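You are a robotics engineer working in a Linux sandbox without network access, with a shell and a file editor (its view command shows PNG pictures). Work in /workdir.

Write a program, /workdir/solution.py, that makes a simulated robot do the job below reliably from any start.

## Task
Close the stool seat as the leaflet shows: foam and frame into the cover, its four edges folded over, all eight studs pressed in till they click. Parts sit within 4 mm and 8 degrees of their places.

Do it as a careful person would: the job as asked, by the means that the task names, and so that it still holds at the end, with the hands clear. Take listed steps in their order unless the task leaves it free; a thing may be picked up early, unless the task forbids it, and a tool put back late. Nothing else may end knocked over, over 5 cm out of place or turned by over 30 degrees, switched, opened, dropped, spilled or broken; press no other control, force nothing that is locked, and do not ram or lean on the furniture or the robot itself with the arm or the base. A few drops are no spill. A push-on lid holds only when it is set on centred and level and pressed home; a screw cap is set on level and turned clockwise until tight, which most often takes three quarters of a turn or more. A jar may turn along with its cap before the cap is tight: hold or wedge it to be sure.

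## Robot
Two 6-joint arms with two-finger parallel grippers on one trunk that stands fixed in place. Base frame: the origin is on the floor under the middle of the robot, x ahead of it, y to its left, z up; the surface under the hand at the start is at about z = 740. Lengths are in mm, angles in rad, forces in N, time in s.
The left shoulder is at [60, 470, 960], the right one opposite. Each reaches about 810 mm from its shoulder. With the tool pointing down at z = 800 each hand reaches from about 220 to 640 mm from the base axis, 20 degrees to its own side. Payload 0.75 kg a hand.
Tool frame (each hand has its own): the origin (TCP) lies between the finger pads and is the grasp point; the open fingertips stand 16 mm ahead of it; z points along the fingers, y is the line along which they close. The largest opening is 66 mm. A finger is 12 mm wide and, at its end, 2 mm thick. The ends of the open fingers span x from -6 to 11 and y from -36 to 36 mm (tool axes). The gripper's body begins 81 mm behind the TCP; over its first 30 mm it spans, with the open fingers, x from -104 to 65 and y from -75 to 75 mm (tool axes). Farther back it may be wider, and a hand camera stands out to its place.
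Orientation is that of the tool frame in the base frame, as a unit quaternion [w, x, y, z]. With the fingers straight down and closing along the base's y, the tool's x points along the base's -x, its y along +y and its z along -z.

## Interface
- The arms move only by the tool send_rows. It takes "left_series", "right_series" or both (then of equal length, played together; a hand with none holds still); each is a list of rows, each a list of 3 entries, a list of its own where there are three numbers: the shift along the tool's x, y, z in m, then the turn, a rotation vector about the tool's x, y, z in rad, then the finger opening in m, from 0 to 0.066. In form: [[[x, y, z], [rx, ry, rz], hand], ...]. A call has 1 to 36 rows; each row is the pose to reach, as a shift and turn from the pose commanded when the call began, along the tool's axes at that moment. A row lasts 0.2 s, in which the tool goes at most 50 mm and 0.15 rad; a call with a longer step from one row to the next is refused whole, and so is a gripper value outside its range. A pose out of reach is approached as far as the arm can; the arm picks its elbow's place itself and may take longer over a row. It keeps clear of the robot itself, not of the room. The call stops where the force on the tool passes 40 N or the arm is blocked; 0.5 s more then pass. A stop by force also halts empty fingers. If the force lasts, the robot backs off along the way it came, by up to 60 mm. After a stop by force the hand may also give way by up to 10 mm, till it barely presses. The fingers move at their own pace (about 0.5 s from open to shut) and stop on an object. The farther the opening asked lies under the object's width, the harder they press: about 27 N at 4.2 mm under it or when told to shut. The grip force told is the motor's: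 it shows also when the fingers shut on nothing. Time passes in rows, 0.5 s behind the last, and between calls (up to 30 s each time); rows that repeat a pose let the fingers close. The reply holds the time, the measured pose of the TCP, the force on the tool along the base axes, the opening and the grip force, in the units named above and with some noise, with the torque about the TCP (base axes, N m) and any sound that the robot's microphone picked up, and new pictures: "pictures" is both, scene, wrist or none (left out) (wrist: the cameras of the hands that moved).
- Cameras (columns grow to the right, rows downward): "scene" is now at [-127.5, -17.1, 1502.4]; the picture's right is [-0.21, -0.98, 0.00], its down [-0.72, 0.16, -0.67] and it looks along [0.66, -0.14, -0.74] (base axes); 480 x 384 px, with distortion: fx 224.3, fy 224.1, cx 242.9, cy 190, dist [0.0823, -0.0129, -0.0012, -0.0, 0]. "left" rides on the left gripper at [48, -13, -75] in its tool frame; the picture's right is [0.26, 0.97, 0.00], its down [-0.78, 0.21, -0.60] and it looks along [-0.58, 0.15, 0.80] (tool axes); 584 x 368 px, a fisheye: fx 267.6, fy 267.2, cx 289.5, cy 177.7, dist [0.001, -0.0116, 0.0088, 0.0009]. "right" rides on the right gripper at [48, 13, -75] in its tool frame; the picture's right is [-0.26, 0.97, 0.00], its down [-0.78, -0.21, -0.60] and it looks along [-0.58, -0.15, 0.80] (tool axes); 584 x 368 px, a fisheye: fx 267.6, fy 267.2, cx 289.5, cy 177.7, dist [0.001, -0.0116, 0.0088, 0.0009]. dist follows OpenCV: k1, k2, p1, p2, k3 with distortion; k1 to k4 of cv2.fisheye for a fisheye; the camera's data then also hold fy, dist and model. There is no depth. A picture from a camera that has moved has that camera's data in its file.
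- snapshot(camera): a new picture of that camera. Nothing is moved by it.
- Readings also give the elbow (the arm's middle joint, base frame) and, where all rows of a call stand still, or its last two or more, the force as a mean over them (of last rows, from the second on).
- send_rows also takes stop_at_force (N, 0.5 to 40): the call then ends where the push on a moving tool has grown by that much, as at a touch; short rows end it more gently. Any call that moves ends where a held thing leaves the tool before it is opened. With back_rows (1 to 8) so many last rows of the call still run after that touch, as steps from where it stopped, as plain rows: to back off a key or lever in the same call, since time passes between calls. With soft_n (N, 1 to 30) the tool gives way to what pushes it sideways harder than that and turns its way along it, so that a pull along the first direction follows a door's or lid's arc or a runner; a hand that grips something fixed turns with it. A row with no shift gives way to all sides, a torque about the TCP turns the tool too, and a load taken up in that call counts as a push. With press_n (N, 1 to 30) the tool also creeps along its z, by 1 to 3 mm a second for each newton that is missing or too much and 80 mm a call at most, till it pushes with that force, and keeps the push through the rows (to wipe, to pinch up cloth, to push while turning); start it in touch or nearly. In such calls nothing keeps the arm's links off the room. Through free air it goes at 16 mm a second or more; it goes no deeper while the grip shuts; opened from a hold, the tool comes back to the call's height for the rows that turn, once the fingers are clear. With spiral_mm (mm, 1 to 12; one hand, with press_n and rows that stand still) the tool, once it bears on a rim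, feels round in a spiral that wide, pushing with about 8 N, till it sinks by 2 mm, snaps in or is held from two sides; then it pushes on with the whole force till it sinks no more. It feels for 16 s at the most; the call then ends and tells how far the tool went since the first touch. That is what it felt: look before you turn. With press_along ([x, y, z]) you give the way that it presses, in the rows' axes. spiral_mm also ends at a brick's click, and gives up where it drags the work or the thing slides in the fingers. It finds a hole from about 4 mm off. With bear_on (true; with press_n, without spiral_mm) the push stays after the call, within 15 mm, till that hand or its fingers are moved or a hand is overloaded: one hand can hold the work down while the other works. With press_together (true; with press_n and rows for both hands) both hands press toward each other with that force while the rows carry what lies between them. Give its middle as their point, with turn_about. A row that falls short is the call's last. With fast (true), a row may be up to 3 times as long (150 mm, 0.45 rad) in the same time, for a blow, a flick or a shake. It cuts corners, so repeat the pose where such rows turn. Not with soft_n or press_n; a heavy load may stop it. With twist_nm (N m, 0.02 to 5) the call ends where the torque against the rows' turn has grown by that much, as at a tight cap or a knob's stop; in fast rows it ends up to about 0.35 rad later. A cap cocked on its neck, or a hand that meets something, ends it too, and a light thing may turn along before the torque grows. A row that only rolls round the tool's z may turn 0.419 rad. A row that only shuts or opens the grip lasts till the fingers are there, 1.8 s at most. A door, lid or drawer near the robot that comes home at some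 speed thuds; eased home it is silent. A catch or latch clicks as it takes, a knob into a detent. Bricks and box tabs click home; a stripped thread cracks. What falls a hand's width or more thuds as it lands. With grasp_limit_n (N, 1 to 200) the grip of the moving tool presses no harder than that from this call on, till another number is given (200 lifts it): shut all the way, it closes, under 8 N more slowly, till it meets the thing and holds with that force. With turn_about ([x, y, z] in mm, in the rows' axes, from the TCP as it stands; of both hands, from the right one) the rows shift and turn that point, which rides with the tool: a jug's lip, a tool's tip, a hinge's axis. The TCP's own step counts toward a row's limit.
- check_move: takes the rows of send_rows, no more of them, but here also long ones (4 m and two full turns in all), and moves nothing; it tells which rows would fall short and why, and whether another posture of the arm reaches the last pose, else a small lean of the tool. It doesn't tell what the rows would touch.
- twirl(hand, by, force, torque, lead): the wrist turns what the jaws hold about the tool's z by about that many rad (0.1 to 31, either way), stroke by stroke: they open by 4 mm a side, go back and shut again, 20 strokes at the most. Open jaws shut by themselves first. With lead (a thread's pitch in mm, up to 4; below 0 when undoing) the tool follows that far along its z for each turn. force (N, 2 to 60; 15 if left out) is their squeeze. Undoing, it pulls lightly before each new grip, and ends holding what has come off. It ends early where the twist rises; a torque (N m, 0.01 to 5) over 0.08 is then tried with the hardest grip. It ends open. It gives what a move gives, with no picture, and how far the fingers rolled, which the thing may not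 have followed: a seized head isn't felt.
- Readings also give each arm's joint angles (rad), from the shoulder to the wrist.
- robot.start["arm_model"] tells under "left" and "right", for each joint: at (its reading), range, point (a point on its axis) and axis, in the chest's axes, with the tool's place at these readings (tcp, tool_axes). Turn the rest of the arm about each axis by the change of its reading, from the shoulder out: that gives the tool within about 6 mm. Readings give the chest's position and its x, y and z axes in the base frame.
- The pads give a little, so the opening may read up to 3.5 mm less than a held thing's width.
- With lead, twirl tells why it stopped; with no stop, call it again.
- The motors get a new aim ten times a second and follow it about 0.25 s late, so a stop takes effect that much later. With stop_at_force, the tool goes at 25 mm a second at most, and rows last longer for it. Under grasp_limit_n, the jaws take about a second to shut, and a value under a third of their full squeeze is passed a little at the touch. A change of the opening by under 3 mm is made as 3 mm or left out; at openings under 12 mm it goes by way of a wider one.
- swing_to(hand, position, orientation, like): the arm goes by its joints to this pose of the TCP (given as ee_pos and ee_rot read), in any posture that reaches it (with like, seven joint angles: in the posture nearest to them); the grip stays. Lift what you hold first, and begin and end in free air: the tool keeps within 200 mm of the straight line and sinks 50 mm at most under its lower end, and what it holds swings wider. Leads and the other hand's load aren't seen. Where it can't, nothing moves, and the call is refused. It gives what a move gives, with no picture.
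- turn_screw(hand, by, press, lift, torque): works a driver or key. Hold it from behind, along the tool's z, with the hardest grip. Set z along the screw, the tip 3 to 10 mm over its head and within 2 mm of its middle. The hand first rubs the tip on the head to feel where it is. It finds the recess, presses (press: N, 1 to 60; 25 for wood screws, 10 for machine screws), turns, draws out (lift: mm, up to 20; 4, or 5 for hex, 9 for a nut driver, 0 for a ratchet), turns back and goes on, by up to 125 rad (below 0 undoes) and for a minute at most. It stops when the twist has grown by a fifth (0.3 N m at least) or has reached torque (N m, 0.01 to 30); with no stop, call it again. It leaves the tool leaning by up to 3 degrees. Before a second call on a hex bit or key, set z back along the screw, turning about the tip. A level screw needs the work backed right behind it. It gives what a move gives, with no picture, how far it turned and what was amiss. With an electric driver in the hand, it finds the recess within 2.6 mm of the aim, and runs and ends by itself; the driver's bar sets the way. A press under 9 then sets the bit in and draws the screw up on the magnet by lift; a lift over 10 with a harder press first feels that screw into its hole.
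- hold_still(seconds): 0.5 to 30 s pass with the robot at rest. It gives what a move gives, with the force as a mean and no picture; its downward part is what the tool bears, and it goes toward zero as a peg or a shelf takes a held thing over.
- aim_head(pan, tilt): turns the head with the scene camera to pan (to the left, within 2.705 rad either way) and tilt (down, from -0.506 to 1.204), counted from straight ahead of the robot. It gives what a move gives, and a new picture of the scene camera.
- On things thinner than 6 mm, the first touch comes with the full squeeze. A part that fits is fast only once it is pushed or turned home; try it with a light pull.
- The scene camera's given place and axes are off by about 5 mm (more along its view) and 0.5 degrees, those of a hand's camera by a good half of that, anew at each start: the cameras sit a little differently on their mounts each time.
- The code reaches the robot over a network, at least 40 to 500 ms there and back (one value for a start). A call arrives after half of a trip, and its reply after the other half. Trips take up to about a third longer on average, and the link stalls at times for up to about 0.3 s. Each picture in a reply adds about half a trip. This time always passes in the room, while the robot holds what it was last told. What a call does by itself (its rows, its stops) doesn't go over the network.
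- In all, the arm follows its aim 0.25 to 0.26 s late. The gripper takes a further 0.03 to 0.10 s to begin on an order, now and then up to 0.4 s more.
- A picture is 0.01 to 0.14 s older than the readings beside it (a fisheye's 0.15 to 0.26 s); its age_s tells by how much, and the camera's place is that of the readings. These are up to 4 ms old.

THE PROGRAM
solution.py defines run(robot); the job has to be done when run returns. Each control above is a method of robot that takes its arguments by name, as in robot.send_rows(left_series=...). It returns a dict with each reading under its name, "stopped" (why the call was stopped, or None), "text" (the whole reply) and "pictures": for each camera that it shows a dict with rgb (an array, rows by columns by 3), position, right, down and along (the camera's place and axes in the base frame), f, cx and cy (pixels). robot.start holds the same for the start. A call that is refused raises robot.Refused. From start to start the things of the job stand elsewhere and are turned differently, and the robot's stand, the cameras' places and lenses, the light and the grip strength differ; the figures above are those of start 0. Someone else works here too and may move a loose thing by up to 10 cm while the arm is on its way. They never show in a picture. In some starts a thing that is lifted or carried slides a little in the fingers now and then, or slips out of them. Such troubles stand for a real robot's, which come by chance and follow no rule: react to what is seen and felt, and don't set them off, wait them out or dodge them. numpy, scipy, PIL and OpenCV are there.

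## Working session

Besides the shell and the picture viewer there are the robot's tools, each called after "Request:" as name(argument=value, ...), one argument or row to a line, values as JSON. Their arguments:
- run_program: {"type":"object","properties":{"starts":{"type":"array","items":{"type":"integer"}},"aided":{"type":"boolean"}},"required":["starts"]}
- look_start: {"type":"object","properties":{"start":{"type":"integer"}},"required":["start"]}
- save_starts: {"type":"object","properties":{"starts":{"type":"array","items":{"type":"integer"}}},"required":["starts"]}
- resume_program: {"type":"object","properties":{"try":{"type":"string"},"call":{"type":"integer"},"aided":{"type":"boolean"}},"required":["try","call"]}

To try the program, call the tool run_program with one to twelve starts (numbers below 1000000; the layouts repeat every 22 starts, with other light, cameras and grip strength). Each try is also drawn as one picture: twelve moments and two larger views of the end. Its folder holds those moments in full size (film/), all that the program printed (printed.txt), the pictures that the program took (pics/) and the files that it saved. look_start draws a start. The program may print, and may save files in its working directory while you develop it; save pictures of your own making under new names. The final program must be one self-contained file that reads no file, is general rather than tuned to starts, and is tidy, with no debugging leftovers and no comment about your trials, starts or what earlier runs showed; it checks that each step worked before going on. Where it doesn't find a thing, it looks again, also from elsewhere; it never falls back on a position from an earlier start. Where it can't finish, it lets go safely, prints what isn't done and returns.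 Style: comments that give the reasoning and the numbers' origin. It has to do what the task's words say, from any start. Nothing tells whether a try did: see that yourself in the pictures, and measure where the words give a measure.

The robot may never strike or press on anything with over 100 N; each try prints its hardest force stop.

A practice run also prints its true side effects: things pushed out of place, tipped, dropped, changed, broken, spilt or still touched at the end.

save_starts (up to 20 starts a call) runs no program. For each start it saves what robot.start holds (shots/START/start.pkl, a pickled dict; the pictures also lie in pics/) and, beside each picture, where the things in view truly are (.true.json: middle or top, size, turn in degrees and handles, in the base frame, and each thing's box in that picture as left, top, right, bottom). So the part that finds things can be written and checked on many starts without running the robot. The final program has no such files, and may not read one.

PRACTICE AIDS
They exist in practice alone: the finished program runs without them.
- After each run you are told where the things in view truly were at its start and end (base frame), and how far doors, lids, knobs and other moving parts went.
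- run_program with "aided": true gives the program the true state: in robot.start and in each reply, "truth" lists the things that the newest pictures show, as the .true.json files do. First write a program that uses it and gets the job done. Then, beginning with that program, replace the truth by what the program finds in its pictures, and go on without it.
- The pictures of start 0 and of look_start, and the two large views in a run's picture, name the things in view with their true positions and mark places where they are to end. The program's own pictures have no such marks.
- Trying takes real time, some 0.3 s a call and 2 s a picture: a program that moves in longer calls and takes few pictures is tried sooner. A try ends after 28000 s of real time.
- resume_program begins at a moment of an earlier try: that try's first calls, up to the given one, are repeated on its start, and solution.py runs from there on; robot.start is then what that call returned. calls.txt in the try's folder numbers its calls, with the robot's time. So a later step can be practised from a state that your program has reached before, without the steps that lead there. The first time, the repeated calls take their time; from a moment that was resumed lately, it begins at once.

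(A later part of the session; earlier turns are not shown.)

```bash
cd /workdir; cat src/70_parts.py
```

```text
# ---------------------------------------------------------------- foam, frame and edges

# The cover's working places, midway between the arms. At the far one a finger has room
# between its front edge and the base plate; at the near one each arm reaches all of it.
FAR, NEAR = np.array([403.0, 0, TABLE]), np.array([364.0, 0, TABLE])
# What the cover is drawn by as it fills: its wall, the foam's holes, the frame's window.
# Each has the height of the fingertips, then the reach from the middle and the
# fingers' gap towards a short side and towards a long one.
HANDLES = [(34, (138, 66), (123, 66)), (26, (57, 20), (22, 66)), (52, (81, 66), (71, 66))]
GRIP_GAPS = {"foam": 48, "frame": 66}
# The fingertips' way round a hinge (outward, up): in under the edge, over the top, down onto it.
FOLD = [(57, 0), (47, 1), (41, 9), (33, 20), (24, 28), (13, 32), (-3, 32), (-15, 27), (-22, 20), (-25, 15)]


def best(options, lack):
    """The rest of the option whose first entry, its cost, is lowest."""
    option = min(options, key=lambda option: option[0], default=[np.inf])
    if option[0] == np.inf:
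        raise Trouble(lack)
    return option[1:]


def part_grips(name):
    """Costs and tool poses, in the part's axes, for taking it."""
    if name == "foam":      # by the bridge between its two holes, half way down
        for k, lean in itertools.product((1, 3), range(10, 41, 6)):
            R = tool_axes(0, lean * DEG)
            yield ((lean - 22) / 25) ** 2, quarter(k) * pinned(R, TIP, [0.3 * lean, 0, 21])
    else:                   # by the middle of a rail, with the tips above the cover's wall
        for k, way, lean in itertools.product(range(4), (1, -1), (0, 15, -15)):
            middle = (SIZES["frame"][k % 2] + WINDOW[k % 2]) / 2
            R = tool_axes(way * 90 * DEG, lean * DEG)
            yield abs(lean) / 20 + (k % 2 == 0), quarter(k) * pinned(R, TIP, [middle, 0, 8])


def seat(cover, name, half_turns):
    return cover * Pose(p=SEATS[name] * UP) * quarter(2 * half_turns)


class Upholsterer(Cell):
    """Puts foam and frame into the cover and folds its edges."""

    # ------------------------------------------------------------ moving the cover

    def room_toward(self, goal):
        """The shift (cover's axes) towards a place by which the cover can slide without meeting a thing."""
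        cover, wall = self.resting("cover"), rectangle(HINGE, 15, 1, 0).points
        held = [arm.holds for arm in self.arms.values()]
        obstacles = self.obstacles(without=("cover", "table", "trunk", *held, *self.arms.values()))

        def spare(shift):
            return obstacles.gaps(np.c_[cover(wall) + shift, np.zeros(len(wall))]).min()

        for y, x in itertools.product(np.linspace(1, 0, 11), (1, 0.5, 0)):
            shift = (goal - cover.p) * [x, y, 0]
            shift[0] = max(shift[0], PLATE + 15 - cover(wall)[:, 0].min())
            if all(spare(s * shift) > min(45, spare(0) - 2) for s in (0.5, 1)):
                return shift @ cover.R
        return np.zeros(3)

    def draw_cover(self, goal):
        """Slides the cover to a place, by two fingertips against one of its inner sides after another."""
        height, *sides = HANDLES[len(self.inside)]
        for _ in range(5):
            x, y, _ = self.room_toward(goal)
            if abs(x) < 15 and abs(y) < 6:
                return
            k = 1 + 2 * (y < 0) if abs(x) < 15 or y * self.things["cover"].R[0, 1] < -20 else 2 * (x < 0)
            (inner, gap), way = sides[k % 2], abs((x, y)[k % 2])
            side, options = self.things["cover"] * quarter(k), []
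            for arm in (a for a in self.arms.values() if not a.holds):
                obstacles, balls = self.obstacles(arm, (self.other(arm),)), hand_balls(arm.hand, gap)[20:]
                for lean, roll in itertools.product(range(-10, 36, 5), (0, np.pi)):
                    # A finger reaches 5 beyond its tip's middle, and widens at 20 degrees.
                    out = inner - 5 - 13 * np.tan(max(20 - lean, 0) * DEG)
                    hook = pinned(tool_axes(0, lean * DEG) @ rot_z(roll), TIP, [out, 0, height])
                    tools = [side * (hook + shift) for shift in ([-12, 0, 60], [-12, 0, 0], [way, 0, 0])]
                    options.append((self.cost(arm, tools, balls, obstacles) + abs(lean - 20) / 30, arm, hook))
            arm, hook = best(options, "no arm can slide the cover")
            self.park(self.other(arm))
            arm.grip(gap)
            self.travel(arm, side * (hook + [-12, 0, 60]))
            self.confirm(arm, "cover")
            side = self.things["cover"] * quarter(k)
            arm.reach(side * (hook + [-12, 0, 25]), 8)
            arm.go(side * (hook + [-12, 0, 0]), pace=5)
            # Fingertips 66 mm apart can also turn it square, by some 0.15 degrees a millimetre.
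            turn = np.clip(90 * DEG - self.things["cover"].yaw, -way * gap / 26000, way * gap / 26000)
            side *= level(way, 0, turn, 0)
            arm.drive(side * hook, 5)
            self.things["cover"] = side * quarter(-k)
            arm.go(side * (hook + [-10, 0, 2]), side * (hook + [-10, 0, 60]), pace=8, free=False)
            self.park(arm)
            self.locate("cover")

    # ------------------------------------------------------------ foam and frame

    def seat_cost(self, arm, name, grip, cover):
        """The cost of laying a part into a cover with this grip, and the half turn that goes with it."""
        obstacles = self.obstacles(arm, ("cover", name, self.other(arm)))
        balls = hand_balls(arm.hand, GRIP_GAPS[name])
        return min((self.cost(arm, [seat(cover, name, k) * grip + z * UP for z in (0, 100)], balls, obstacles), k)
                   for k in (0, 1))

    def plan_part(self, name, cover):
        part, options = self.things[name], []
        for arm in self.arms.values():
            obstacles, balls = self.obstacles(arm, (name, self.other(arm))), hand_balls(arm.hand, GRIP_GAPS[name])
            for cost, grip in part_grips(name):
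                tools = [part * grip, (part * grip).back(70), part * grip + 100 * UP]
                cost += self.cost(arm, tools, balls, obstacles, 10, 3)
                if cost < np.inf:
                    options.append((cost + self.seat_cost(arm, name, grip, cover)[0], arm, grip))
        return best(options, "no grip takes the %s into the cover" % name)

    def take_part(self, name):
        self.locate(name, "cover")
        if not self.inside:
            self.draw_cover(FAR)
        try:
            arm, grip = self.plan_part(name, self.things["cover"])
        except Trouble:
            arm, grip = self.plan_part(name, Pose(self.things["cover"].R, FAR))
        self.park(self.other(arm))
        arm.grip(GRIP_GAPS[name])
        self.travel(arm, (self.things[name] * grip).back(70))
        self.confirm(arm, name)
        arm.reach((self.things[name] * grip).back(32))
        self.confirm(arm, name, 6)
        tool = self.things[name] * grip
        arm.reach(tool.back(22), 6)
        arm.go(tool, pace=6)
        low, high = (10, 32) if name == "foam" else (45, 58)    # the bridge gives, the rail does not
        if not low < arm.grip(0) < high:
            raise Trouble("the fingers missed the %s" % name)
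        arm.carry(name, self.things[name])
        arm.go(tool + 3 * UP, tool + (self.way_out(name) + 3 * UP), pace=5, free=False)
        arm.go(arm.pose + 105 * UP, pace=12)
        return arm

    def way_out(self, name):
        """The shift that frees a part from under the cover's edges, which it would lift."""
        part, cover = self.things[name], self.things["cover"]
        apart = (~cover)(part.p)[:2] / HINGE
        away = cover.R[:, np.abs(apart).argmax()] * np.sign(apart[np.abs(apart).argmax()]) * [1, 1, 0]
        rim = (~cover)(part(rectangle(SIZES[name], 0, 1, 0).points))[:, :2]
        for distance in range(0, 80, 5):        # the open edges stand out by 40 mm
            if (np.abs(rim + (distance * away @ cover.R)[:2]) - HINGE).max(1).min() > 48:
                break
        return distance * away

    def watch(self, watcher, name):
        """Brings the free hand to where it sees most of the cover and of the part over it, steeply."""
        middle, eye = self.things["cover"](60 * UP), self.map.seat(watcher.hand).p
        points = [self.pose(n)(self.outline(n).points[::3] + UP) for n in ("cover", name)]
        hiding = self.obstacles(watcher, ("cover", name))
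        options = [(-np.prod([self.in_view(watcher, tool, p, hiding).mean() for p in points])
                    * unit(tool(eye) - middle)[2] ** 2, tool)
                   for tool in self.views(watcher, middle, (280, 420), 900, (-10, 30), 50)]
        watcher.grip(66)
        self.travel(watcher, *best(options, "no place to watch from"))

    def see_load(self, arm, watcher, span):
        """Sees the cover and the held part in one picture, so that the arms' errors drop out."""
        pic = watcher.look()
        if not self.sight(pic, "cover", span):
            raise Trouble("the cover is not where it was")
        if arm.holds == "frame":
            fit = self.fit(pic, "frame", self.pose("frame"), (span, span), range(-6, 7, 3), 1.5)
            if not fit:
                raise Trouble("the frame does not show in the hand")
        else:
            # White on white, only the foam's holes and its near side show. That will
            # do, since it can slide and tip between the fingers but not move across them.
            foam, outline = arm.pose * arm.gripped, self.outline("foam")
            near = (((~foam)(pic.camera.p) - outline.points) * outline.darker).sum(1) > 0
            shown = ~self.obstacles(watcher, ("foam",)).hide(pic.camera.p, foam(outline.points + UP))
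            fit = Fit(pic, grey_for(pic, "foam"), outline.only(shown & (near | (outline.part == INSIDE))), foam,
                      (10, 6, 4, 2, 2), [1.5, 3, 3], [3, 0.4, 0.4], warp=squashed, play=[0.03])
        arm.held = ~arm.pose * fit.pose
        return fit

    def put_in(self, name):
        arm = self.holder(name) or self.take_part(name)
        watcher = self.other(arm)
        if self.seat_cost(arm, name, ~arm.held, self.things["cover"])[0] == np.inf:
            self.draw_cover(FAR)
        cost, half_turns = self.seat_cost(arm, name, ~arm.held, self.things["cover"])
        if cost == np.inf:
            raise Trouble("the cover is out of the %s arm's reach" % arm.hand)

        def over(height):
            """The tool's pose with the part's underside that high in the cover's axes."""
            return seat(self.things["cover"], name, half_turns) * ~arm.held + (height - SEATS[name]) * UP

        self.park(watcher)
        self.travel(arm, over(104))
        self.watch(watcher, name)
        self.see_load(arm, watcher, 30)
        for height in (78, RIM + 8, RIM + 8, RIM + 8):      # over the open edges, then just over the wall
            arm.reach(over(height), 6, point=arm.held.p, within=1, degrees=0.6)
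            self.see_load(arm, watcher, 8)
            if height == RIM + 8 and (over(height) * arm.held).apart(self.pose(name), 120) < 2:
                break
        arm.go(over(SEATS[name] - 2), pace=4, free=False)
        self.see_load(arm, watcher, 8)
        self.check_seated(name, ~self.things["cover"] * self.pose(name))
        self.park(watcher)
        arm.grip(48 if name == "foam" else 60)
        del self.things[name]
        self.inside.append(name)
        arm.go(arm.pose.back(60), pace=8, free=False)
        self.park(arm)

    def check_seated(self, name, pose):
        """A part that rests on the wall is at least 5 mm high on that side, or 2 degrees aslant."""
        if np.abs(pose.p[:2]).max() > 5 or pose.p[2] > SEATS[name] + 3 or pose.tilt > 3 * DEG:
            raise Trouble("the %s has not gone right into the cover" % name)

    # ------------------------------------------------------------ the edges

    def eyelet(self, k):
        return self.things["cover"] * Pose(p=HOLES[k] + (SEAT_TOP + 0.2) * UP)

    def fit_eyelet(self, pic, k):
        """The fit of the brass ring round hole k, which shows only where the edge is down.

        In the shade its outer rim is the clear one, in the glare its inner one."""
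        ring, blue = self.eyelet(k), grey_for(pic, "eyelet")
        # Levelled off, so that the black hole within a shining ring makes no edge.
        blue = np.maximum(blue, 0.45 * np.percentile(sample(blue, pic.project(ring(1.5 * EYELET.points))), 70))
        reaches = np.maximum(np.array([4, 2.5, 0, 0]) * pic.scale(ring.p), 2)
        for grey, rim in (blue, EYELET), (pic.rgb[..., 0], EYELET_HOLE):
            for x, y in np.vstack([[0, 0], 6 * RING[::2]]):
                fit = Fit(pic, grey, rim, ring + [x, y, 0], reaches, [3, 3, 0.7], 0.01)
                # The frame's own hole, 1.3 mm smaller, would pass for a ring with much glare.
                if fit.count >= 16 and fit.share > 0.75 and fit.x[6] < 0.8 * pic.scale(ring.p):
                    return fit

    def inspect(self, arm, k):
        """Looks at the cover from above, and tells whether edge k is down."""
        points = self.things["cover"](self.outline("cover").points[::3] + UP)
        rings = np.vstack([self.eyelet(j)(2 * EYELET.points[::10] + UP) for j in EDGE_HOLES[k]])
        hiding = self.obstacles(arm, ("cover", "studs"))
        options = [(awkward(arm.joints(tool)) / 20 - sum(self.in_view(arm, tool, p, hiding).mean() for p in (points, rings)), tool)
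                   for tool in self.views(arm, self.things["cover"](60 * UP), (250, 320), 400, (-20, 10))]
        arm.grip(66)
        self.travel(arm, *best(options, "no place to look at the cover from"))
        pic = arm.look()
        if not self.sight(pic, "cover", 30):
            self.folded ^= {k}
            if not self.sight(pic, "cover", 30):
                self.folded ^= {k}
                raise Trouble("the cover is not where it was")
        down = any(self.fit_eyelet(pic, j) for j in EDGE_HOLES[k])
        self.folded = self.folded - {k} | ({k} if down else set())
        fit = Fit(pic, grey_for(pic, "cover"), self.outline("cover", Pose(p=SEATS["frame"] * UP)), self.things["cover"],
                  (4, 3, 2, 2), 4, 0.7, warp=frame_shifted, play=[2, 2, DEG])
        self.frame_seat = level(*fit.x[7:], SEATS["frame"])
        return down

    def plan_fold(self, k):
        hinge = self.things["cover"] * quarter(k) * Pose(p=(HINGE[k % 2], 0, RIM))
        options = []
        for arm in self.arms.values():
            around = [self.obstacles(arm, (self.other(arm), *skip)) for skip in ((), ("cover",))]
            balls = hand_balls(arm.hand, 0)
            # The leans keep the finger's tapering side about upright against the edge.
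            for (lean, roll), aside, along in itertools.product(
                    ((20, 0), (12, 180), (5, 180), (0, 180)), range(-40, 41, 10), (0, 40, -40, 70, -70)):
                R = rot(aside * DEG * OUT) @ tool_axes(np.pi, lean * DEG) @ rot_z(roll * DEG)
                hooks = [pinned(R, TIP, [out, along, up]) for out, up in [(57, 55), (57, 35)] + FOLD]
                tools = [hinge * hooks[i] for i in (0, 2, -1)]
                cost = self.cost(arm, tools, balls, around[1], 6, 3)
                if cost < np.inf and self.cost(arm, tools, balls[20:], around[0], 5) < np.inf:
                    options.append((cost + abs(aside) / 30 + abs(along) / 100 + (20 - lean) / 50, arm, hooks))
        return best(options, "an edge is out of reach")

    def fold(self, k):
        """Lifts edge k over with the shut fingers and lays it onto the frame."""
        self.draw_cover(FAR if k == 1 else NEAR)
        arm, hooks = self.plan_fold(k)
        self.park(self.other(arm))
        if self.inspect(arm, k):
            return
        hinge = self.things["cover"] * quarter(k) * Pose(p=(HINGE[k % 2], 0, RIM))
        # Where an edge has not stayed down, the fingers follow it farther in and down.
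        tools = [hinge * hook for hook in hooks[:-1] + [hooks[-1] + self.foldings[k] * np.array([-3, 0, -2])]]
        self.foldings[k] += 1
        arm.grip(0)
        self.travel(arm, tools[0])
        arm.reach(tools[1], 8)
        arm.go(tools[2], pace=6)
        arm.go(*tools[3:-2], pace=5, free=False)
        arm.go(*tools[-2:], pace=2, free=False)
        self.folded.add(k)
        arm.go(tools[-1] + 45 * UP, pace=10, free=False)
        if not self.inspect(arm, k):
            raise Trouble("the edge has not stayed down")
```

```bash
cd /workdir; cat src/80_setting.py
```

```text
# ---------------------------------------------------------------- the studs

STUD_GAP = 36                   # 8 mm to spare on either side of a head
LEANS = range(-35, 56, 5)       # beyond these, the gripper's body or its camera meets the table
# Held at these leans a stud goes in with the camera seeing both its pin and the eyelet.
SETTING_LEANS = 15 * DEG, 58 * DEG
# Where the pin is tried (along the view, aside): its cone finds the hole from 1.8 mm off, and
# the picture tells distance worst. Glare makes the dark stud look smaller, so 1 mm too far off.
MISSES = ((1, 0), (-0.8, 0), (2.8, 0), (1, 1.8), (1, -1.8))


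def setting_lean(held):
    """The lean at which the tool has the stud it holds upright."""
    return np.arctan2(-held.R[0, 2], -held.R[2, 2])


def settable(held):
    return SETTING_LEANS[0] - 0.01 < setting_lean(held) < SETTING_LEANS[1]


def stand_off(tool):
    """From where a hand looks at a stud before it goes for it."""
    return tool.back(40) + 25 * UP


def stud_grips(stud):
    """Costs and tool poses for taking a stud by the sides of its head, cheapest first."""
    axis, grips = stud.R[:, 2], []
    azimuths = np.arange(36) * 10 * DEG if abs(axis[2]) > 0.9 else bearing(axis) + np.array([0, np.pi])
    for azimuth, lean, up in itertools.product(azimuths, LEANS, (1.2, 3.5)):
        tool = pinned(tool_axes(azimuth, lean * DEG), PINCH, stud.p + up * UP)
        held = ~tool * stud
        if settable(held):
            cost = ((setting_lean(held) / DEG - 30) / 20) ** 2
        else:       # it has to be laid down and taken anew, so its head should come off the table
            cost = 8 + max(abs(setting_lean(held)) / DEG - 130, 0) / 4 + abs(lean - 25) / 60
        grips.append((cost + up / 4, tool))
    return sorted(grips, key=lambda grip: grip[0])


class Studder(Upholsterer):
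    """Sets the studs into their holes and presses them home."""

    # ------------------------------------------------------------ taking a stud

    def plan_stud(self, stud):
        """The best cost, arm and tool pose for taking a stud."""
        choice = np.inf, None, None
        for arm in self.arms.values():
            if np.linalg.norm(stud.pose.p - shoulder(arm.hand)) > 830:
                continue
            around, balls = self.obstacles(arm, (stud, self.other(arm))), hand_balls(arm.hand, STUD_GAP)
            for cost, tool in stud_grips(stud.pose):
                if cost >= choice[0]:
                    break
                cost += self.cost(arm, [tool, tool.back(25), stand_off(tool)], balls, around, 8, 0)
                if cost < choice[0]:
                    choice = cost, arm, tool
        return choice

    def make_room(self, stud):
        """Draws the seat off a stud that lies too close to it for any grip."""
        cover = self.things["cover"]
        for y in (0, 60, -60, 130, -130, 200, -200):
            self.things["cover"] = goal = level(PLATE + HINGE[1] + 30, y, 90 * DEG)
            arm = self.plan_stud(stud)[1]
            self.things["cover"] = cover
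            if arm and np.linalg.norm(self.room_toward(goal.p)) > 15:
                return self.draw_cover(goal.p)

    def choose_stud(self):
        """The plain ones come first, which clears the way to the others; those that have failed last."""
        if not self.studs:
            self.sweep(1, 14)
        if not self.studs:
            raise Trouble("no loose stud is to be seen")
        return min(self.studs, key=lambda s: (s.failures, not s.sure, self.plan_stud(s)[0] // 3, s.pose.p[0]))

    def see_stud(self, arm, stud, within):
        """Takes a stud's pose from a new picture. It may have been moved, or have been a shadow."""
        seen = [s for s in self.note_studs(arm.look(), 240) if s.sure]
        again = min(seen, key=lambda s: np.linalg.norm(s.pose.p - stud.pose.p), default=None)
        if again is None or np.linalg.norm(again.pose.p - stud.pose.p) > within:
            self.studs = [s for s in self.studs if s is not stud]
            raise Trouble("a stud is not where it was")
        return again

    def study(self, stud):
        """Looks at a stud from near, from one side after another, until its pin has shown."""
        arm, sides = self.arms["left" if stud.pose.p[1] > 0 else "right"], []
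        for _ in range(3):
            hiding, seat, options = self.obstacles(arm, (stud,)), self.map.seat(arm.hand), []
            points = stud.pose.p + np.vstack([np.zeros(3), 20 * np.c_[RING, np.zeros(12)]])
            for tool in self.views(arm, stud.pose.p, (150, 200), 500, (10, 50), 20):
                side = unit(tool(seat.p) - stud.pose.p)
                options.append((abs(side[2] - 0.7) + max([side @ s for s in sides], default=0)
                                - 2 * self.in_view(arm, tool, points, hiding).mean(), tool, side))
            tool, side = best(options, "no place to look at a stud from")
            sides.append(side)
            arm.grip(66)
            self.travel(arm, tool)
            stud = self.see_stud(arm, stud, 20)
            if stud.pin >= 8 or stud.pose.tilt > 170 * DEG and len(sides) > 1:
                break
        return stud

    def take_stud(self):
        stud = self.choose_stud()
        stud.failures += 1
        if stud.pin < 8 and not (stud.sure and stud.pose.tilt < 30 * DEG):
            stud = self.study(stud)
        for _ in range(2):
            if self.plan_stud(stud)[0] == np.inf:
                self.make_room(stud)
            arm, tool = best([self.plan_stud(stud)], "no grip takes a stud")
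            self.make_way(arm, tool)
            arm.grip(STUD_GAP)
            self.travel(arm, stand_off(tool))
            before, stud = stud.pose, self.see_stud(arm, stud, 20)
            if stud.pose.R[:, 2] @ before.R[:, 2] > np.cos(12 * DEG):
                break
        # Seen from the hand that is to take it, its neighbours are known to a millimetre too.
        shift = stud.pose.p - before.p
        balls, around = hand_balls(arm.hand, STUD_GAP), self.obstacles(arm, (stud,))
        if self.cost(arm, [tool + shift], balls, around, 5, -1.5) == np.inf:
            raise Trouble("a stud is harder to get at than it seemed")
        arm.reach((tool + shift).back(25), 8, within=3)
        stud = self.see_stud(arm, stud, 6)
        tool += stud.pose.p - before.p
        arm.go(tool.back(8), pace=4)
        arm.settle(tool, 1, PINCH)
        if not 16 < arm.grip(0) < 21.5:
            raise Trouble("the fingers missed a stud's head")
        self.studs.remove(stud)
        arm.carry("stud", stud.pose)
        arm.go(tool + 25 * UP, tool.back(30) + 60 * UP, pace=10)
        return arm

    def see_held(self, arm):
        """Finds the stud in the fingers, which let it turn and slide but not move across them.

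        Gives the picture, with the stud masked."""
        pic = arm.look(2)
        tool = arm.pose
        middle = Pose(arm.held.R, arm.held.p * [1, 0, 1])
        # The stud's own axes are laid so that its y is the line along which the fingers close.
        lean = setting_lean(arm.held)
        guesses = [Pose(rot_y(np.pi + lean + turn * DEG), middle.p) for turn in (0, 15, -15, 30, -30)]
        fits = []
        for guess in guesses:
            fits.append(fit_stud(pic, tool * guess, [2, 1.5, 2], [2, 8, 0.01], 3))
            if fits[-1].share > 0.85 and fits[-1].count > 20:
                break
        fit = max(fits, key=lambda fit: fit.score)
        if fit.score > 12:
            arm.held = ~tool * fit.pose
        elif settable(arm.held):
            raise Trouble("the stud does not show in the fingers")
        arm.mask(pic, 4)
        for shape in STUD_HEAD, STUD_PIN:
            uv = np.round(pic.project((tool * arm.held)(shape))).astype(np.int32)
            cv2.fillConvexPoly(pic.free, cv2.convexHull(uv), 0)
            cv2.polylines(pic.free, [cv2.convexHull(uv)], True, 0, 5)
        return pic

    def lay_down(self, arm):
        """Lays a stud on free table, with its head towards the arm, from where it can be taken well."""
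        options = []
        around = [self.obstacles(arm, (self.other(arm), *skip)) for skip in ((), ("table",))]
        balls, lean_held = hand_balls(arm.hand, STUD_GAP), setting_lean(arm.held) / DEG
        # The lean that leaves it most nearly on its side.
        lean = min(LEANS, key=lambda lean: abs(abs(wrap(lean_held - lean, 360)) - 85) + abs(lean) / 10)
        for place in grid(range(320, 521, 40), -SIDE[arm.hand] * np.arange(220, 390, 40), [TABLE + 12.5]):
            room = around[1].gaps(np.r_[place, 0][None])[0]
            for azimuth in np.arange(12) * 30 * DEG if room > 40 else ():
                tool = pinned(tool_axes(azimuth, lean * DEG), arm.held.p, place)
                axis = (tool * arm.held).R[:, 2]
                again = pinned(tool_axes(bearing(axis), LEANS[0] * DEG), PINCH, place - UP)
                options.append((self.cost(arm, [tool, tool + 70 * UP, again, stand_off(again)], balls, around[0], 8, 0)
                                + 40 / room, tool))
        tool, = best(options, "no place to lay a stud down")
        self.travel(arm, tool + 50 * UP)
        arm.reach(tool + 12 * UP, 8)
        arm.go(tool, pace=3, free=False)
        stud = Stud(arm.pose * arm.held, False)
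        self.studs.append(stud)
        arm.grip(STUD_GAP)
        arm.go(tool.back(25) + 10 * UP, tool.back(50) + 40 * UP, pace=8)
        return stud

    # ------------------------------------------------------------ setting it

    def plan_setting(self, arm):
        """A free hole, first of those that the other arm reaches worst, and the tool's azimuth there.

        A hole that has given trouble is left for later, and then tried from another side."""
        obstacles, balls, options = self.obstacles(arm, (self.other(arm),)), hand_balls(arm.hand, STUD_GAP), []
        for k, turn in itertools.product(set(range(8)) - self.filled, range(-90, 91, 10)):
            place = self.eyelet(k).p - self.depth(arm) * UP
            azimuth = bearing(place - shoulder(arm.hand)) + turn * DEG
            tool = pinned(self.upright(arm, azimuth), arm.held(PIN_TIP), place)
            options.append((self.cost(arm, [tool, tool + 60 * UP], balls, obstacles, 8, -1)
                            + abs(turn) / 100 + place[1] * SIDE[arm.hand] / 30 - place[0] / 100
                            + self.settings[k] * self.random.uniform(2, 4), k, azimuth))
        return best(options, "no free hole is within the %s arm's reach" % arm.hand)

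    def depth(self, arm):
        """How far the pin can go in before the fingertips or the head come down on the cover."""
        fingers = moved_balls(hand_balls(arm.hand, STUD_GAP)[:20], ~arm.held)
        return min((fingers[:, 2] - fingers[:, 3]).min() - PIN_TIP[2] - 0.5, 13.5)

    def upright(self, arm, azimuth):
        """The tool's axes with which the stud it holds is upright."""
        R = tool_axes(azimuth, setting_lean(arm.held))
        return rot(np.cross(R @ arm.held.R[:, 2], UP)) @ R

    def see_eyelet(self, pic, k):
        """Where the pin has to go: the frame's hole, as far as the eyelet over it allows."""
        fit = self.fit_eyelet(pic, k)
        if not fit:
            self.note_studs(pic, 200)       # one may be in it, or lie on it
            raise Trouble("an eyelet does not show")
        offset = self.things["cover"].R @ ((self.frame_seat(HOLES[k]) - HOLES[k]) * [1, 1, 0])
        return fit.pose.p + offset * min(1, 2 / (np.linalg.norm(offset) + 1e-9))

    def lower(self, arm, hole):
        """Creeps the pin's tip down a line through a hole. Tells whether it went in.

        A pin that meets the frame, 4 mm under the eyelet, pushes that into the foam. It
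        then shows only by each step coming out short."""
        tip, short = arm.held(PIN_TIP), 0.0
        self.dbg = []
        for height in np.r_[6, 4, 2.5, 1, -0.5, -2, np.linspace(-3.5, -self.depth(arm), 6)]:
            now = arm.pose(tip)
            place = np.r_[now[:2] + 0.8 * (hole - now)[:2], np.clip(hole[2] + height, now[2] - 3, now[2] - 0.5)]
            arm.creep(tip, place)
            short += (arm.pose(tip) - place)[2] * (height < -4)
            self.dbg.append(np.r_[arm.pose(tip) - hole, short, arm.force[2]])
            if short > 4:
                return False
        return np.linalg.norm((arm.pose(tip) - hole)[:2]) < 3

    def set_stud(self):
        arm = self.holder("stud") or self.take_stud()
        self.see_held(arm)
        if not settable(arm.held):
            return self.study(self.lay_down(arm))
        try:
            k, azimuth = self.plan_setting(arm)
        except Trouble:
            self.draw_cover(NEAR)
            k, azimuth = self.plan_setting(arm)
        self.settings[k] += 1

        def over(height):
            """The tool's pose with the pin's tip that high over the eyelet."""
            return pinned(self.upright(arm, azimuth), arm.held(PIN_TIP), eyelet + height * UP)

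        eyelet = self.eyelet(k).p
        self.make_way(arm, over(35))
        self.travel(arm, over(35))
        eyelet = self.see_eyelet(self.see_held(arm), k)
        for miss in MISSES:
            arm.go(over(14), pace=6)
            arm.reach(over(8), 4, within=2.5, point=arm.held(PIN_TIP))
            eyelet = self.see_eyelet(self.see_held(arm), k)
            if self.lower(arm, eyelet + rot_z(azimuth) @ [*miss, 0]):
                break
            arm.go(arm.pose + 18 * UP, pace=4, free=False)
        else:
            raise Trouble("a stud does not go into its hole")
        arm.grip(STUD_GAP)
        self.filled.add(k)
        arm.go(arm.pose.back(12) + 4 * UP, arm.pose.back(25) + 20 * UP, pace=6, free=False)
        self.see_seated(arm, k)

    def see_seated(self, arm, k):
        """Checks that hole k has its stud, and gives the middle of that one's top."""
        pic = arm.look()
        fit = self.fit_seated(pic, k)
        if not fit:
            self.filled.discard(k)
            self.note_studs(pic)
            raise Trouble("a stud is not in its hole")
        return fit.pose(7 * UP)

    # ------------------------------------------------------------ pressing

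    def plan_press(self, k):
        """The arm that presses stud k with its axes, and how the other one holds the frame meanwhile.

        The foam gives under a press before the stud does. Held beside the stud, the
        frame stays up; once the long rails are fast, the cover holds it."""
        cover, top = self.things["cover"], self.socket(k)(7 * UP)
        presser = self.arms["left" if top[1] > cover.p[1] else "right"]
        holder, sx, sy = self.other(presser), *np.sign(HOLES[k][:2])
        obstacles, balls = self.obstacles(presser, ("studs", holder)), hand_balls(presser.hand, 0)
        if k < 4:
            ways = [tool_axes(cover.yaw + (sx > 0) * np.pi + turn * DEG, lean * DEG)
                    for lean in (35, 42, 49) for turn in (0, 15, -15, 30, -30)]
        else:
            ways = [tool_axes(bearing(top - shoulder(presser.hand)), lean * DEG) for lean in range(0, 41, 10)]
        R, = best([(self.cost(presser, [pinned(R, TIP, top + z * UP) for z in (-3, 35)], balls, obstacles, 5, 0)
                    + 0.2 * i, R) for i, R in enumerate(ways)], "a stud is out of reach")
        if k >= 4:
            return presser, R, None
        obstacles, balls = self.obstacles(holder, ("cover", "studs", presser)), hand_balls(holder.hand, 66)
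        hooks = [pinned(tool_axes((sx < 0) * np.pi, lean * DEG) @ rot_z(np.pi), TIP, [55 * sx, 99 * sy, 55])
                 for lean in (30, 36, 42)]
        hook, = best([(self.cost(holder, [cover * hook + z * UP for z in (-5, 45)], balls, obstacles, 5) + 0.5 * i, hook)
                      for i, hook in enumerate(hooks)], "the frame's rail is out of reach")
        return presser, R, hook

    def clamp(self, arm, hook):
        """Shuts the fingers on a rail of the frame, from the window and from outside.

        The edge cannot bend below level, so the frame is raised a little against it."""
        arm.grip(66)
        self.travel(arm, self.things["cover"] * hook + 45 * UP)
        self.confirm(arm, "cover")
        tool = self.things["cover"] * hook
        arm.reach(tool + 22 * UP, 6, within=2)
        arm.go(tool, pace=4)
        if not 46 < arm.grip(0) < 58:
            raise Trouble("the fingers missed the frame's rail")
        arm.settle(arm.pose + 3.5 * UP)

    def snaps(self):
        return sum(arm.snaps for arm in self.arms.values())

    def press_stud(self, k):
        """Presses stud k until it is heard to snap, or harder than that takes."""
        presser, R, hook = self.plan_press(k)
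        holder = self.other(presser)
        if hook:
            self.park(presser)
            self.clamp(holder, hook)
        else:
            self.make_way(presser, self.socket(k))
        presser.grip(0)
        self.travel(presser, pinned(R, TIP, self.socket(k)(42 * UP)))
        tool, before = pinned(R, TIP, self.see_seated(presser, k)), self.snaps()
        presser.go(tool + 20 * UP, tool + 9 * UP, pace=6)
        presser.settle(tool + 5 * UP)
        presser.go(tool + -3 * UP, pace=4, free=False)
        for _ in range(8):      # they snap at 14 to 19 N
            if self.snaps() > before or presser.force[2] > 24:
                break
            presser.push(-4 * UP)
        if self.snaps() > before:
            self.clicked.add(k)
        presser.go(tool + 22 * UP, tool.back(30) + 40 * UP, pace=8, free=False)
        if hook:
            self.park(presser)
            holder.grip(66)
            holder.go(holder.pose + 45 * UP, pace=8, free=False)
```

```bash
cd /workdir; cat src/90_job.py; cd dev; for f in runner.py exp.py pl.py ms.py tr.sh ed.py mk.py ev.py t3.py lib.py; do echo "#### $f"; cat $f; done
```

```text
# ---------------------------------------------------------------- the job

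class Job(Studder):
    def attempt(self, what, step, *arguments, tries=4):
        """Does a step; after a trouble it gets clear, looks round and tries again."""
        for left in reversed(range(tries)):
            try:
                return step(*arguments)
            except (Trouble, self.robot.Refused) as trouble:
                print("%s: %s" % (what, trouble))
                if not left:
                    raise Trouble(what) from trouble
                self.recover()

    def get_clear(self):
        """Lets go of all but a load, and takes both hands up and aside."""
        for arm in sorted(self.arms.values(), key=lambda arm: arm.width):
            for step in (self.draw_back, self.park):
                try:
                    step(arm)
                except (Trouble, self.robot.Refused) as trouble:
                    print("getting clear: %s" % trouble)

    def draw_back(self, arm):
        if not arm.holds and arm.gap == 0 and arm.width > 8:
            arm.grip(min(arm.width + 16, 66))
        if arm.pose.p[2] < TABLE + 130:
            arm.go(arm.pose + 60 * UP, pace=8, free=False)
        arm.resync()

    def put_back(self, arm):
        """Sets a load down: a stud on free table, a part where it was taken."""
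        if arm.holds == "stud":
            self.lay_down(arm)
        elif arm.holds:
            name = arm.holds
            tool = self.resting(name) * ~arm.held + self.way_out(name)
            self.travel(arm, tool + 100 * UP)
            arm.go(tool + 15 * UP)
            arm.go(tool, pace=4, free=False)
            arm.grip(GRIP_GAPS[name])
            arm.go(tool.back(60), pace=8, free=False)

    def give_up(self):
        self.get_clear()
        for arm in self.arms.values():
            try:
                self.put_back(arm)
            except (Trouble, self.robot.Refused) as trouble:
                print("setting the %s down: %s" % (arm.holds, trouble))
        self.get_clear()

    def recover(self):
        self.get_clear()
        held = [arm.holds for arm in self.arms.values()]
        try:
            self.locate(*(name for name in PARTS if name in self.things and name not in held))
        except Trouble as trouble:
            print("looking round: %s" % trouble)

    def set_studs(self):
        while len(self.filled) < len(HOLES):
            self.attempt("setting a stud", self.set_stud, tries=8)

    def press_studs(self):
        """Those that have not snapped are pressed again; after a pop, all in turn."""
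        presses = [0] * len(HOLES)
        while self.snaps() < len(HOLES) or 0 in presses:
            k = min(range(len(HOLES)), key=lambda k: presses[k] + 1.5 * (k in self.clicked))
            if presses[k] > 3:
                raise Trouble("pressing all studs home")
            presses[k] += 1
            self.attempt("pressing a stud", self.press_home, k)

    def press_home(self, k):
        self.set_studs()        # one may have been found missing
        self.draw_cover(NEAR)
        self.press_stud(k)

    def run(self):
        self.attempt("looking round", self.survey)
        for name in "foam", "frame":
            self.attempt("putting the %s in" % name, self.put_in, name, tries=6)
        for k in 1, 3, 0, 2:        # the long edges first, as on the leaflet
            self.attempt("folding an edge", self.fold, k)
        self.set_studs()
        self.press_studs()
        self.park()


def run(robot):
    job = Job(robot)
    try:
        job.run()
    except Trouble as trouble:
        job.give_up()
        print("Not done: %s, and all after it." % trouble)
#### runner.py
# dev wrapper: logs all calls, keeps checkpoints; experiments live in /workdir/dev/exp.py
import sys,os,time,traceback,types,functools; sys.path.insert(0,'/workdir/dev')
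import lib
from lib import *
TR=[]   # trace lines
class Rec:
    def __init__(s,robot): s.r=robot; s.start=robot.start; s.Refused=robot.Refused; s.log=[]; s.n=0; s.stack=[]; s.truth={}; s.studs=[]; s.cell=None; s.note(robot.start)
    def note(s,r):
        T=[t for t in (r.get('truth') or []) if isinstance(t,dict) and 'name' in t]
        for t in T: s.truth[t['name']]=t
        if T: s.studs=[t for t in T if t['name']=='seat stud']
    def __getattr__(s,name):
        f=getattr(s.r,name)
        def call(**k):
            r=f(**k); s.n+=1; s.note(r)
            s.log.append(dict(n=s.n,call=name,args=k,reply=r,tag='/'.join(s.stack),aims={h:a.aim.copy() for h,a in s.cell.arms.items()} if s.cell else None))
            if r.get('heard') or r.get('stopped'): trace(s,'!! heard',r.get('heard'),'stopped',r.get('stopped'),'/'.join(s.stack))
            return r
        return call
def trace(r,*a):
    TR.append('%4d '%r.n+'  '*len(r.stack)+' '.join(('%.2f'%x if isinstance(x,(float,np.floating)) else str(x)) for x in a))
def checkpoint(cell,name):
    r=cell.robot; cell.robot=None
    for a in cell.arms.values(): a.robot=None
    pickle.dump((cell,r.n),open(f'ck_{name}.pkl','wb')); cell.robot=r
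    for a in cell.arms.values(): a.robot=r
    trace(r,'checkpoint',name)
def restore(path,robot):
    cell,n=pickle.load(open(path,'rb')); cell.robot=robot
    if robot is not None: robot.n=n; robot.cell=cell
    for a in cell.arms.values(): a.robot=robot
    if not hasattr(cell,'settings'): cell.settings=[0]*8
    return cell
def P(p): return '(%.1f %.1f %.1f y%.1f t%.1f)'%(*p.p,p.yaw/DEG,p.tilt/DEG)
LONG={'cover':'sewn seat cover','foam':'cored foam cushion','frame':'webbed stool frame'}
def T(r,name):
    t=r.truth.get(LONG.get(name,name)); return '' if not t else 'T(%g %g %g y%g t%g)'%(*t['centre'],t['yaw'],t['tilt'])
def TS(r,p,d=40): return ' '.join('T(%g %g %g t%g)'%(*t['centre'],t['tilt']) for t in r.studs if np.linalg.norm(np.array(t['centre'][:2])-p[:2])<d)
def F(f): return 'None' if not f else 'n%d/%d s%.2f %s'%(f.count,len(f.seen),f.share,P(f.pose))
def short(x):
    if isinstance(x,Arm): return x.hand
    if isinstance(x,Pose): return P(x)
    if isinstance(x,Stud): return 'stud'+P(x.pose)+' sure=%s pin=%d'%(x.sure,x.pin)
    if isinstance(x,(str,int,float,np.integer)): return str(x)
    if isinstance(x,np.ndarray) and x.size<4: return str(x)
    if isinstance(x,Picture): return 'pic:'+x.name
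    if isinstance(x,(tuple,list)) and len(x)<4: return '['+', '.join(short(y) for y in x)+']'
    return '.'
def hook(cls,name,after=None,enter=True,ck=None):
    f=getattr(cls,name)
    @functools.wraps(f)
    def g(self,*a,**k):
        r=self.robot
        if not isinstance(r,Rec): return f(self,*a,**k)
        if ck: checkpoint(self,'%04d'%r.n)
        if enter: trace(r,name,*map(short,a))
        r.stack.append(name)
        try: out=f(self,*a,**k)
        except Trouble as e:
            r.stack.pop(); trace(r,'TROUBLE in',name,e) if not getattr(e,'told',0) else 0; e.told=1; raise
        except BaseException: r.stack.pop(); raise
        r.stack.pop()
        if after and after(self,r,out,*a): trace(r,name,'->',after(self,r,out,*a))
        return out
    setattr(cls,name,g)
def hooks():
    for n in 'put_in fold set_stud press_stud survey'.split(): hook(Job,n,ck=True)
    for n in 'draw_cover make_room clamp take_part watch sweep calibrate seek study take_stud lay_down recover'.split(): hook(Job,n)
    hook(Job,'locate',lambda c,r,o,*a:' '.join(n+P(c.things[n])+T(r,n) for n in a),False)
    hook(Job,'sight',lambda c,r,o,pic,n,*a:n+' '+F(o)+T(r,n)+'',False)
    hook(Job,'fit',lambda c,r,o,pic,n,*a:n+' held '+pic.name+' '+F(o)+str(o.x[6:] if o else '') if c.holder(n) else None,False)
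    hook(Job,'see_load',lambda c,r,o,arm,*a:F(o)+T(r,arm.holds)+' rel'+P(~c.things['cover']*c.pose(arm.holds))+' F%s'%arm.force,False)
    hook(Job,'see_room',lambda c,r,o,*a:'wall %.0f '%c.wall+' '.join(n+P(p) for n,p in c.things.items() if 'block' in n or 'leaf' in n),False)
    hook(Job,'note_studs',lambda c,r,o,*a:'%d known; '%len(c.studs)+' '.join('%s(%.0f %.0f %.0f t%.0f p%d)'%('' if s.sure else '?',*s.pose.p,s.pose.tilt/DEG,s.pin) for s in o),False)
    hook(Job,'see_stud',lambda c,r,o,*a:short(o)+TS(r,o.pose.p,18),False)
    hook(Job,'see_held',lambda c,r,o,arm:'held%s lean %.1f world%s tip%s'%(arm.held.p,setting_lean(arm.held)/DEG,P(arm.pose*arm.held),(arm.pose*arm.held)(PIN_TIP))+TS(r,arm.pose.p,25),False)
    hook(Job,'see_eyelet',lambda c,r,o,*a:str(o),False)
    hook(Job,'see_seated',lambda c,r,o,*a:str(o)+TS(r,o,18),False)
    hook(Job,'inspect',lambda c,r,o,*a:str(c.folded)+' seat'+P(c.frame_seat)+T(r,'frame')+T(r,'foam')+str([(n[:5],t['now']) for n,t in r.truth.items() if 'edge' in n]),False)
    hook(Job,'lower',lambda c,r,o,arm,h:str(o)+' '+' '.join('%.1f@%.1f/%.1f'%(np.hypot(*d[:2]),d[2],d[3]) for d in c.dbg)+' Fz'+str(np.array(c.dbg)[:,4].round().astype(int)),False)
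    hook(Job,'plan_setting',lambda c,r,o,*a:short(o),False)
    hook(Arm,'grip',lambda a,r,o,g:'%s %s %.1f at %s F%s'%(a.hand,g,o,a.pose(TIP),a.force),False)
    hook(Arm,'push',lambda a,r,o,g:'%s at %s F%s'%(a.hand,a.pose(TIP),a.force),False)
def run(robot):
    r=Rec(robot); ns=dict(globals()); t=time.time(); hooks()
    try:
        exec(compile(open('/workdir/dev/exp.py').read(),'exp.py','exec'),ns); ns['experiment'](r)
    except Trouble as e: print("GAVE UP",e)
    except Exception: traceback.print_exc(limit=-4,file=sys.stdout)
    pickle.dump(r.log,open('log.pkl','wb')); open('trace.txt','w').write('\n'.join(TR)+'\n')
    print('calls',r.n,'pics',sum(len(e['reply'].get('pictures') or {}) for e in r.log),'real %.0f s'%(time.time()-t),'cpu %.0f'%time.process_time())
#### exp.py
def experiment(robot):
    c=Job(robot); robot.cell=c
    try: c.run()
    except Trouble as e:
        c.give_up(); print('NOT DONE',e)
    print('snaps',c.snaps(),'clicked',c.clicked)
#### pl.py
import sys; sys.path.insert(0,'/workdir/dev')
from runner import *
def rd(run): return sorted(glob.glob(f'/workdir/runs/{run}*'),key=len)[0]
def log(run): return pickle.load(open(rd(run)+'/log.pkl','rb'))
def ck(run,n):
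    fs=[f for f in sorted(glob.glob(rd(run)+'/ck_[0-9]*.pkl')) if int(f[-8:-4])<=n]
    return restore(fs[-1],None)
def pics(L,c):
    if isinstance(L,str): L=log(L)
    out={}
    for e in L:
        for h,d in (e['reply'].get('pictures') or {}).items():
            p=Picture(h,d)
            if h!='scene':
                if h+'_finger_gap' not in e['reply']: continue
                p.q=read_joints(e['reply'],h); p.gap=e['reply'][h+'_finger_gap']
            p.n=e['n']; p.truth=e['reply'].get('truth'); p.tag=e.get('tag'); p.reply=e['reply']
            if c is not None:
                c.map.correct(p)
                if h!='scene': c.arms[h].mask(p,4)
            out[p.n]=p
    return out
def at(c,L,n):
    "sets the arms' readings to those of call n"
    for a in c.arms.values():
        R=[e['reply'] for e in L if e['n']<=n and a.hand+'_ee_pos' in e['reply']]
        if R: a.take(R[-1])
def sheet(run,ns,out='/workdir/view/a.png',cols=3,k=1):
    ps=pics(run,None); ims=[]
    for n in ns:
        im=zoom(ps[n].rgb,k); cv2.putText(im,str(n),(3,14),0,.5,(255,255,0)); ims.append(im)
    save(out,tile(ims,cols))
def draw(pic,fit,k=2):
    im=zoom(pic.rgb,k); uv=pic.pixels(fit.points)
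    dots(im,uv[fit.good],k,(0,255,0)); dots(im,uv[fit.seen&~fit.good],k,(255,0,0)); return im
if __name__=='__main__':
    sheet(sys.argv[1],[int(n) for n in sys.argv[4:]],cols=int(sys.argv[2]),k=float(sys.argv[3]))
#### ms.py
# multi-run sheet: ms.py cols zoom RUN:n,n,n ...
from pl import *
ims=[]
for a in sys.argv[3:]:
    run,ns=a.split(':'); ps=pics(run,None)
    for n in ns.split(','):
        im=zoom(ps[int(n)].rgb,float(sys.argv[2])); cv2.putText(im,run[-3:]+' '+n,(3,14),0,.5,(255,255,0)); ims.append(im)
save('/workdir/view/a.png',tile(ims,int(sys.argv[1])))
#### tr.sh
#!/bin/bash
# short view of a trace: tr.sh RUN FROM TO [width]
cat $(ls -d /workdir/runs/$1* | head -1)/trace.txt | awk -v a=${2:-0} -v b=${3:-9999} '$1>=a && $1<=b' | grep -v "checkpoint\|sight -> block\|fit ->\|grip -> .* 66 \|grip -> .* 36 \|known; $" | cut -c1-${4:-170}
#### ed.py
def ed(f,*pairs):
    import glob
    p=glob.glob('/workdir/src/%s*'%f)[0]; s=open(p).read()
    for a,b in zip(pairs[::2],pairs[1::2]):
        assert s.count(a)==1,(f,s.count(a),a[:80]); s=s.replace(a,b)
    open(p,'w').write(s)
def edf(f,name,new):
    "replaces a whole def"
    import glob,re
    p=glob.glob('/workdir/src/%s*'%f)[0]; L=open(p).read().split('\n')
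    i=[k for k,l in enumerate(L) if re.match(r'\s*def %s\('%name,l)]; assert len(i)==1,(name,i); i=i[0]
    ind=len(L[i])-len(L[i].lstrip()); j=i+1
    while j<len(L) and (not L[j].strip() or len(L[j])-len(L[j].lstrip())>ind): j+=1
    while not L[j-1].strip(): j-=1
    if not new.strip(): 
        while j<len(L) and not L[j].strip() and j<len(L)-2: j+=1
        L[i:j]=[]
    else: L[i:j]=new.strip('\n').split('\n')
    open(p,'w').write('\n'.join(L))
#### mk.py
# builds the stud test set
from pl import *
import copy
D=[]
for run in sys.argv[1:]:
    L=log(run); last=None; studs={}
    ps=pics(L,None); cks=sorted(int(f[-8:-4]) for f in glob.glob(rd(run)+'/ck_[0-9]*.pkl'))
    seen=set()
    for n,p in ps.items():
        if p.name=='scene' or not any(t in p.tag for t in ('sweep','see_stud')) or n<cks[min(1,len(cks)-1)]: continue
        key=tuple(np.round(p.told.p/25))
        if key in seen: continue
        seen.add(key)
        c=ck(run,n); at(c,L,n)
        m=min([k for k in cks if k>n] or [cks[-1]]); c.things['cover']=ck(run,m).things['cover']
        c.map.sightings=[]; c.studs=[]
        data=p.reply['pictures'][p.name]
        for a in c.arms.values(): a.reply=None
        T=[(np.array(t['centre']),t['tilt']) for t in p.truth if t.get('name')=='seat stud']
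        D.append(dict(run=run,n=n,name=p.name,data=data,q=p.q,gap=p.gap,cell=c,T=T,tag=p.tag))
pickle.dump(D,open('/workdir/dev/studs.pkl','wb')); print(len(D))
#### ev.py
from pl import *
def load():
    D=pickle.load(open('/workdir/dev/studs.pkl','rb'))
    for d in D:
        c=d['cell']; p=Picture(d['name'],d['data']); p.q=d['q']; p.gap=d['gap']; d['pic']=c.arms[p.name].mask(c.map.correct(p),4)
    return D
def near(d,reach=260):
    "true loose studs that should show"
    p,c=d['pic'],d['cell']
    return [(x,t) for x,t in d['T'] if x[2]<790 and np.linalg.norm(x-p.camera.p)<reach and p.shows(x+np.array([[0,0,5],[8,0,5],[-8,0,5],[0,8,5],[0,-8,5.]])).all() and not c.obstacles(c.arms[p.name],('studs','block left','block right')).hide(p.camera.p,x[None]+5*UP)[0]]
def crop(p,x,im=None,size=96):
    uv=p.project(x); r=26*p.scale(x)
    M=np.array([[2*r/size,0,uv[0]-r],[0,2*r/size,uv[1]-r]])
    return cv2.warpAffine(p.rgb if im is None else im,M,(size,size),flags=cv2.INTER_CUBIC|cv2.WARP_INVERSE_MAP)
#### t3.py
from ev import *
D=load(); rng=np.random.default_rng(0)
I=[(d,x,t) for d in D for x,t in near(d,200)]; print(len(I),sum(t>20 for _,_,t in I))
pick=[I[i] for i in rng.choice([i for i,e in enumerate(I) if e[2]>20],8,replace=False)]+[I[i] for i in rng.choice(len(I),6)]
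rows=[[],[],[],[]]
for d,x,t in pick:
    p=d['pic']; R,G,B=np.moveaxis(p.rgb,2,0)
    for row,im in zip(rows,(p.rgb*1.6,p.vivid*1.3,((R+B)/2-G)*6+40,(B-G)*5+40)):
        a=crop(p,x,im if im.ndim==3 else np.dstack([im]*3)); row.append(a)
save('/workdir/view/a.png',tile(sum(rows,[]),14))
#### lib.py
# dev helper: loads the program's parts into one namespace
import glob,pickle,json,sys
for _f in sorted(glob.glob('/workdir/src/*.py')): exec(compile(open(_f).read(),_f,'exec'))
np.set_printoptions(precision=2,suppress=True,linewidth=170)
def save(n,im): cv2.imwrite(n,np.ascontiguousarray(np.clip(im,0,255).astype(np.uint8)[...,::-1]))
def zoom(im,k): return cv2.resize(np.clip(im,0,255).astype(np.uint8),None,fx=k,fy=k,interpolation=cv2.INTER_CUBIC)
def tile(ims,cols):
    h=max(i.shape[0] for i in ims);w=max(i.shape[1] for i in ims)
    W=np.zeros((h*((len(ims)+cols-1)//cols),w*min(cols,len(ims)),3),np.uint8)
    for k,i in enumerate(ims): W[h*(k//cols):h*(k//cols)+i.shape[0],w*(k%cols):w*(k%cols)+i.shape[1]]=np.clip(i,0,255)
    return W
def dots(im,uv,k,col,r=1):
    for u in np.reshape(uv,(-1,2)):
        if np.abs(u).max()<5000: cv2.circle(im,tuple(int(round(v)) for v in ((u+.5)*k-.5)*16),r*16,col,-1,cv2.LINE_AA,4)
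def scatter(x,y,col=None,size=(520,400),title=''):
    x,y=np.asarray(x,float),np.asarray(y,float); im=np.full((size[1],size[0],3),255,np.uint8)
    lo=np.array([x.min(),y.min()]); hi=np.array([x.max(),y.max()])+1e-9
    P=lambda a,b:(int(45+(a-lo[0])/(hi[0]-lo[0])*(size[0]-60)),int(size[1]-25-(b-lo[1])/(hi[1]-lo[1])*(size[1]-45)))
    for t in np.linspace(0,1,5):
        a,b=lo+t*(hi-lo); cv2.line(im,P(a,lo[1]),P(a,hi[1]),(220,)*3); cv2.line(im,P(lo[0],b),P(hi[0],b),(220,)*3)
        cv2.putText(im,'%.3g'%a,(P(a,0)[0]-15,size[1]-8),0,.4,(0,0,0)); cv2.putText(im,'%.3g'%b,(0,P(0,b)[1]),0,.4,(0,0,0))
    col=np.zeros(len(x)) if col is None else np.asarray(col,float); col=(col-col.min())/(np.ptp(col)+1e-9)
    for a,b,k in zip(x,y,col): cv2.circle(im,P(a,b),2,(int(255*k),0,int(255*(1-k))),-1)
    cv2.putText(im,title,(60,14),0,.5,(0,0,0)); return im
```

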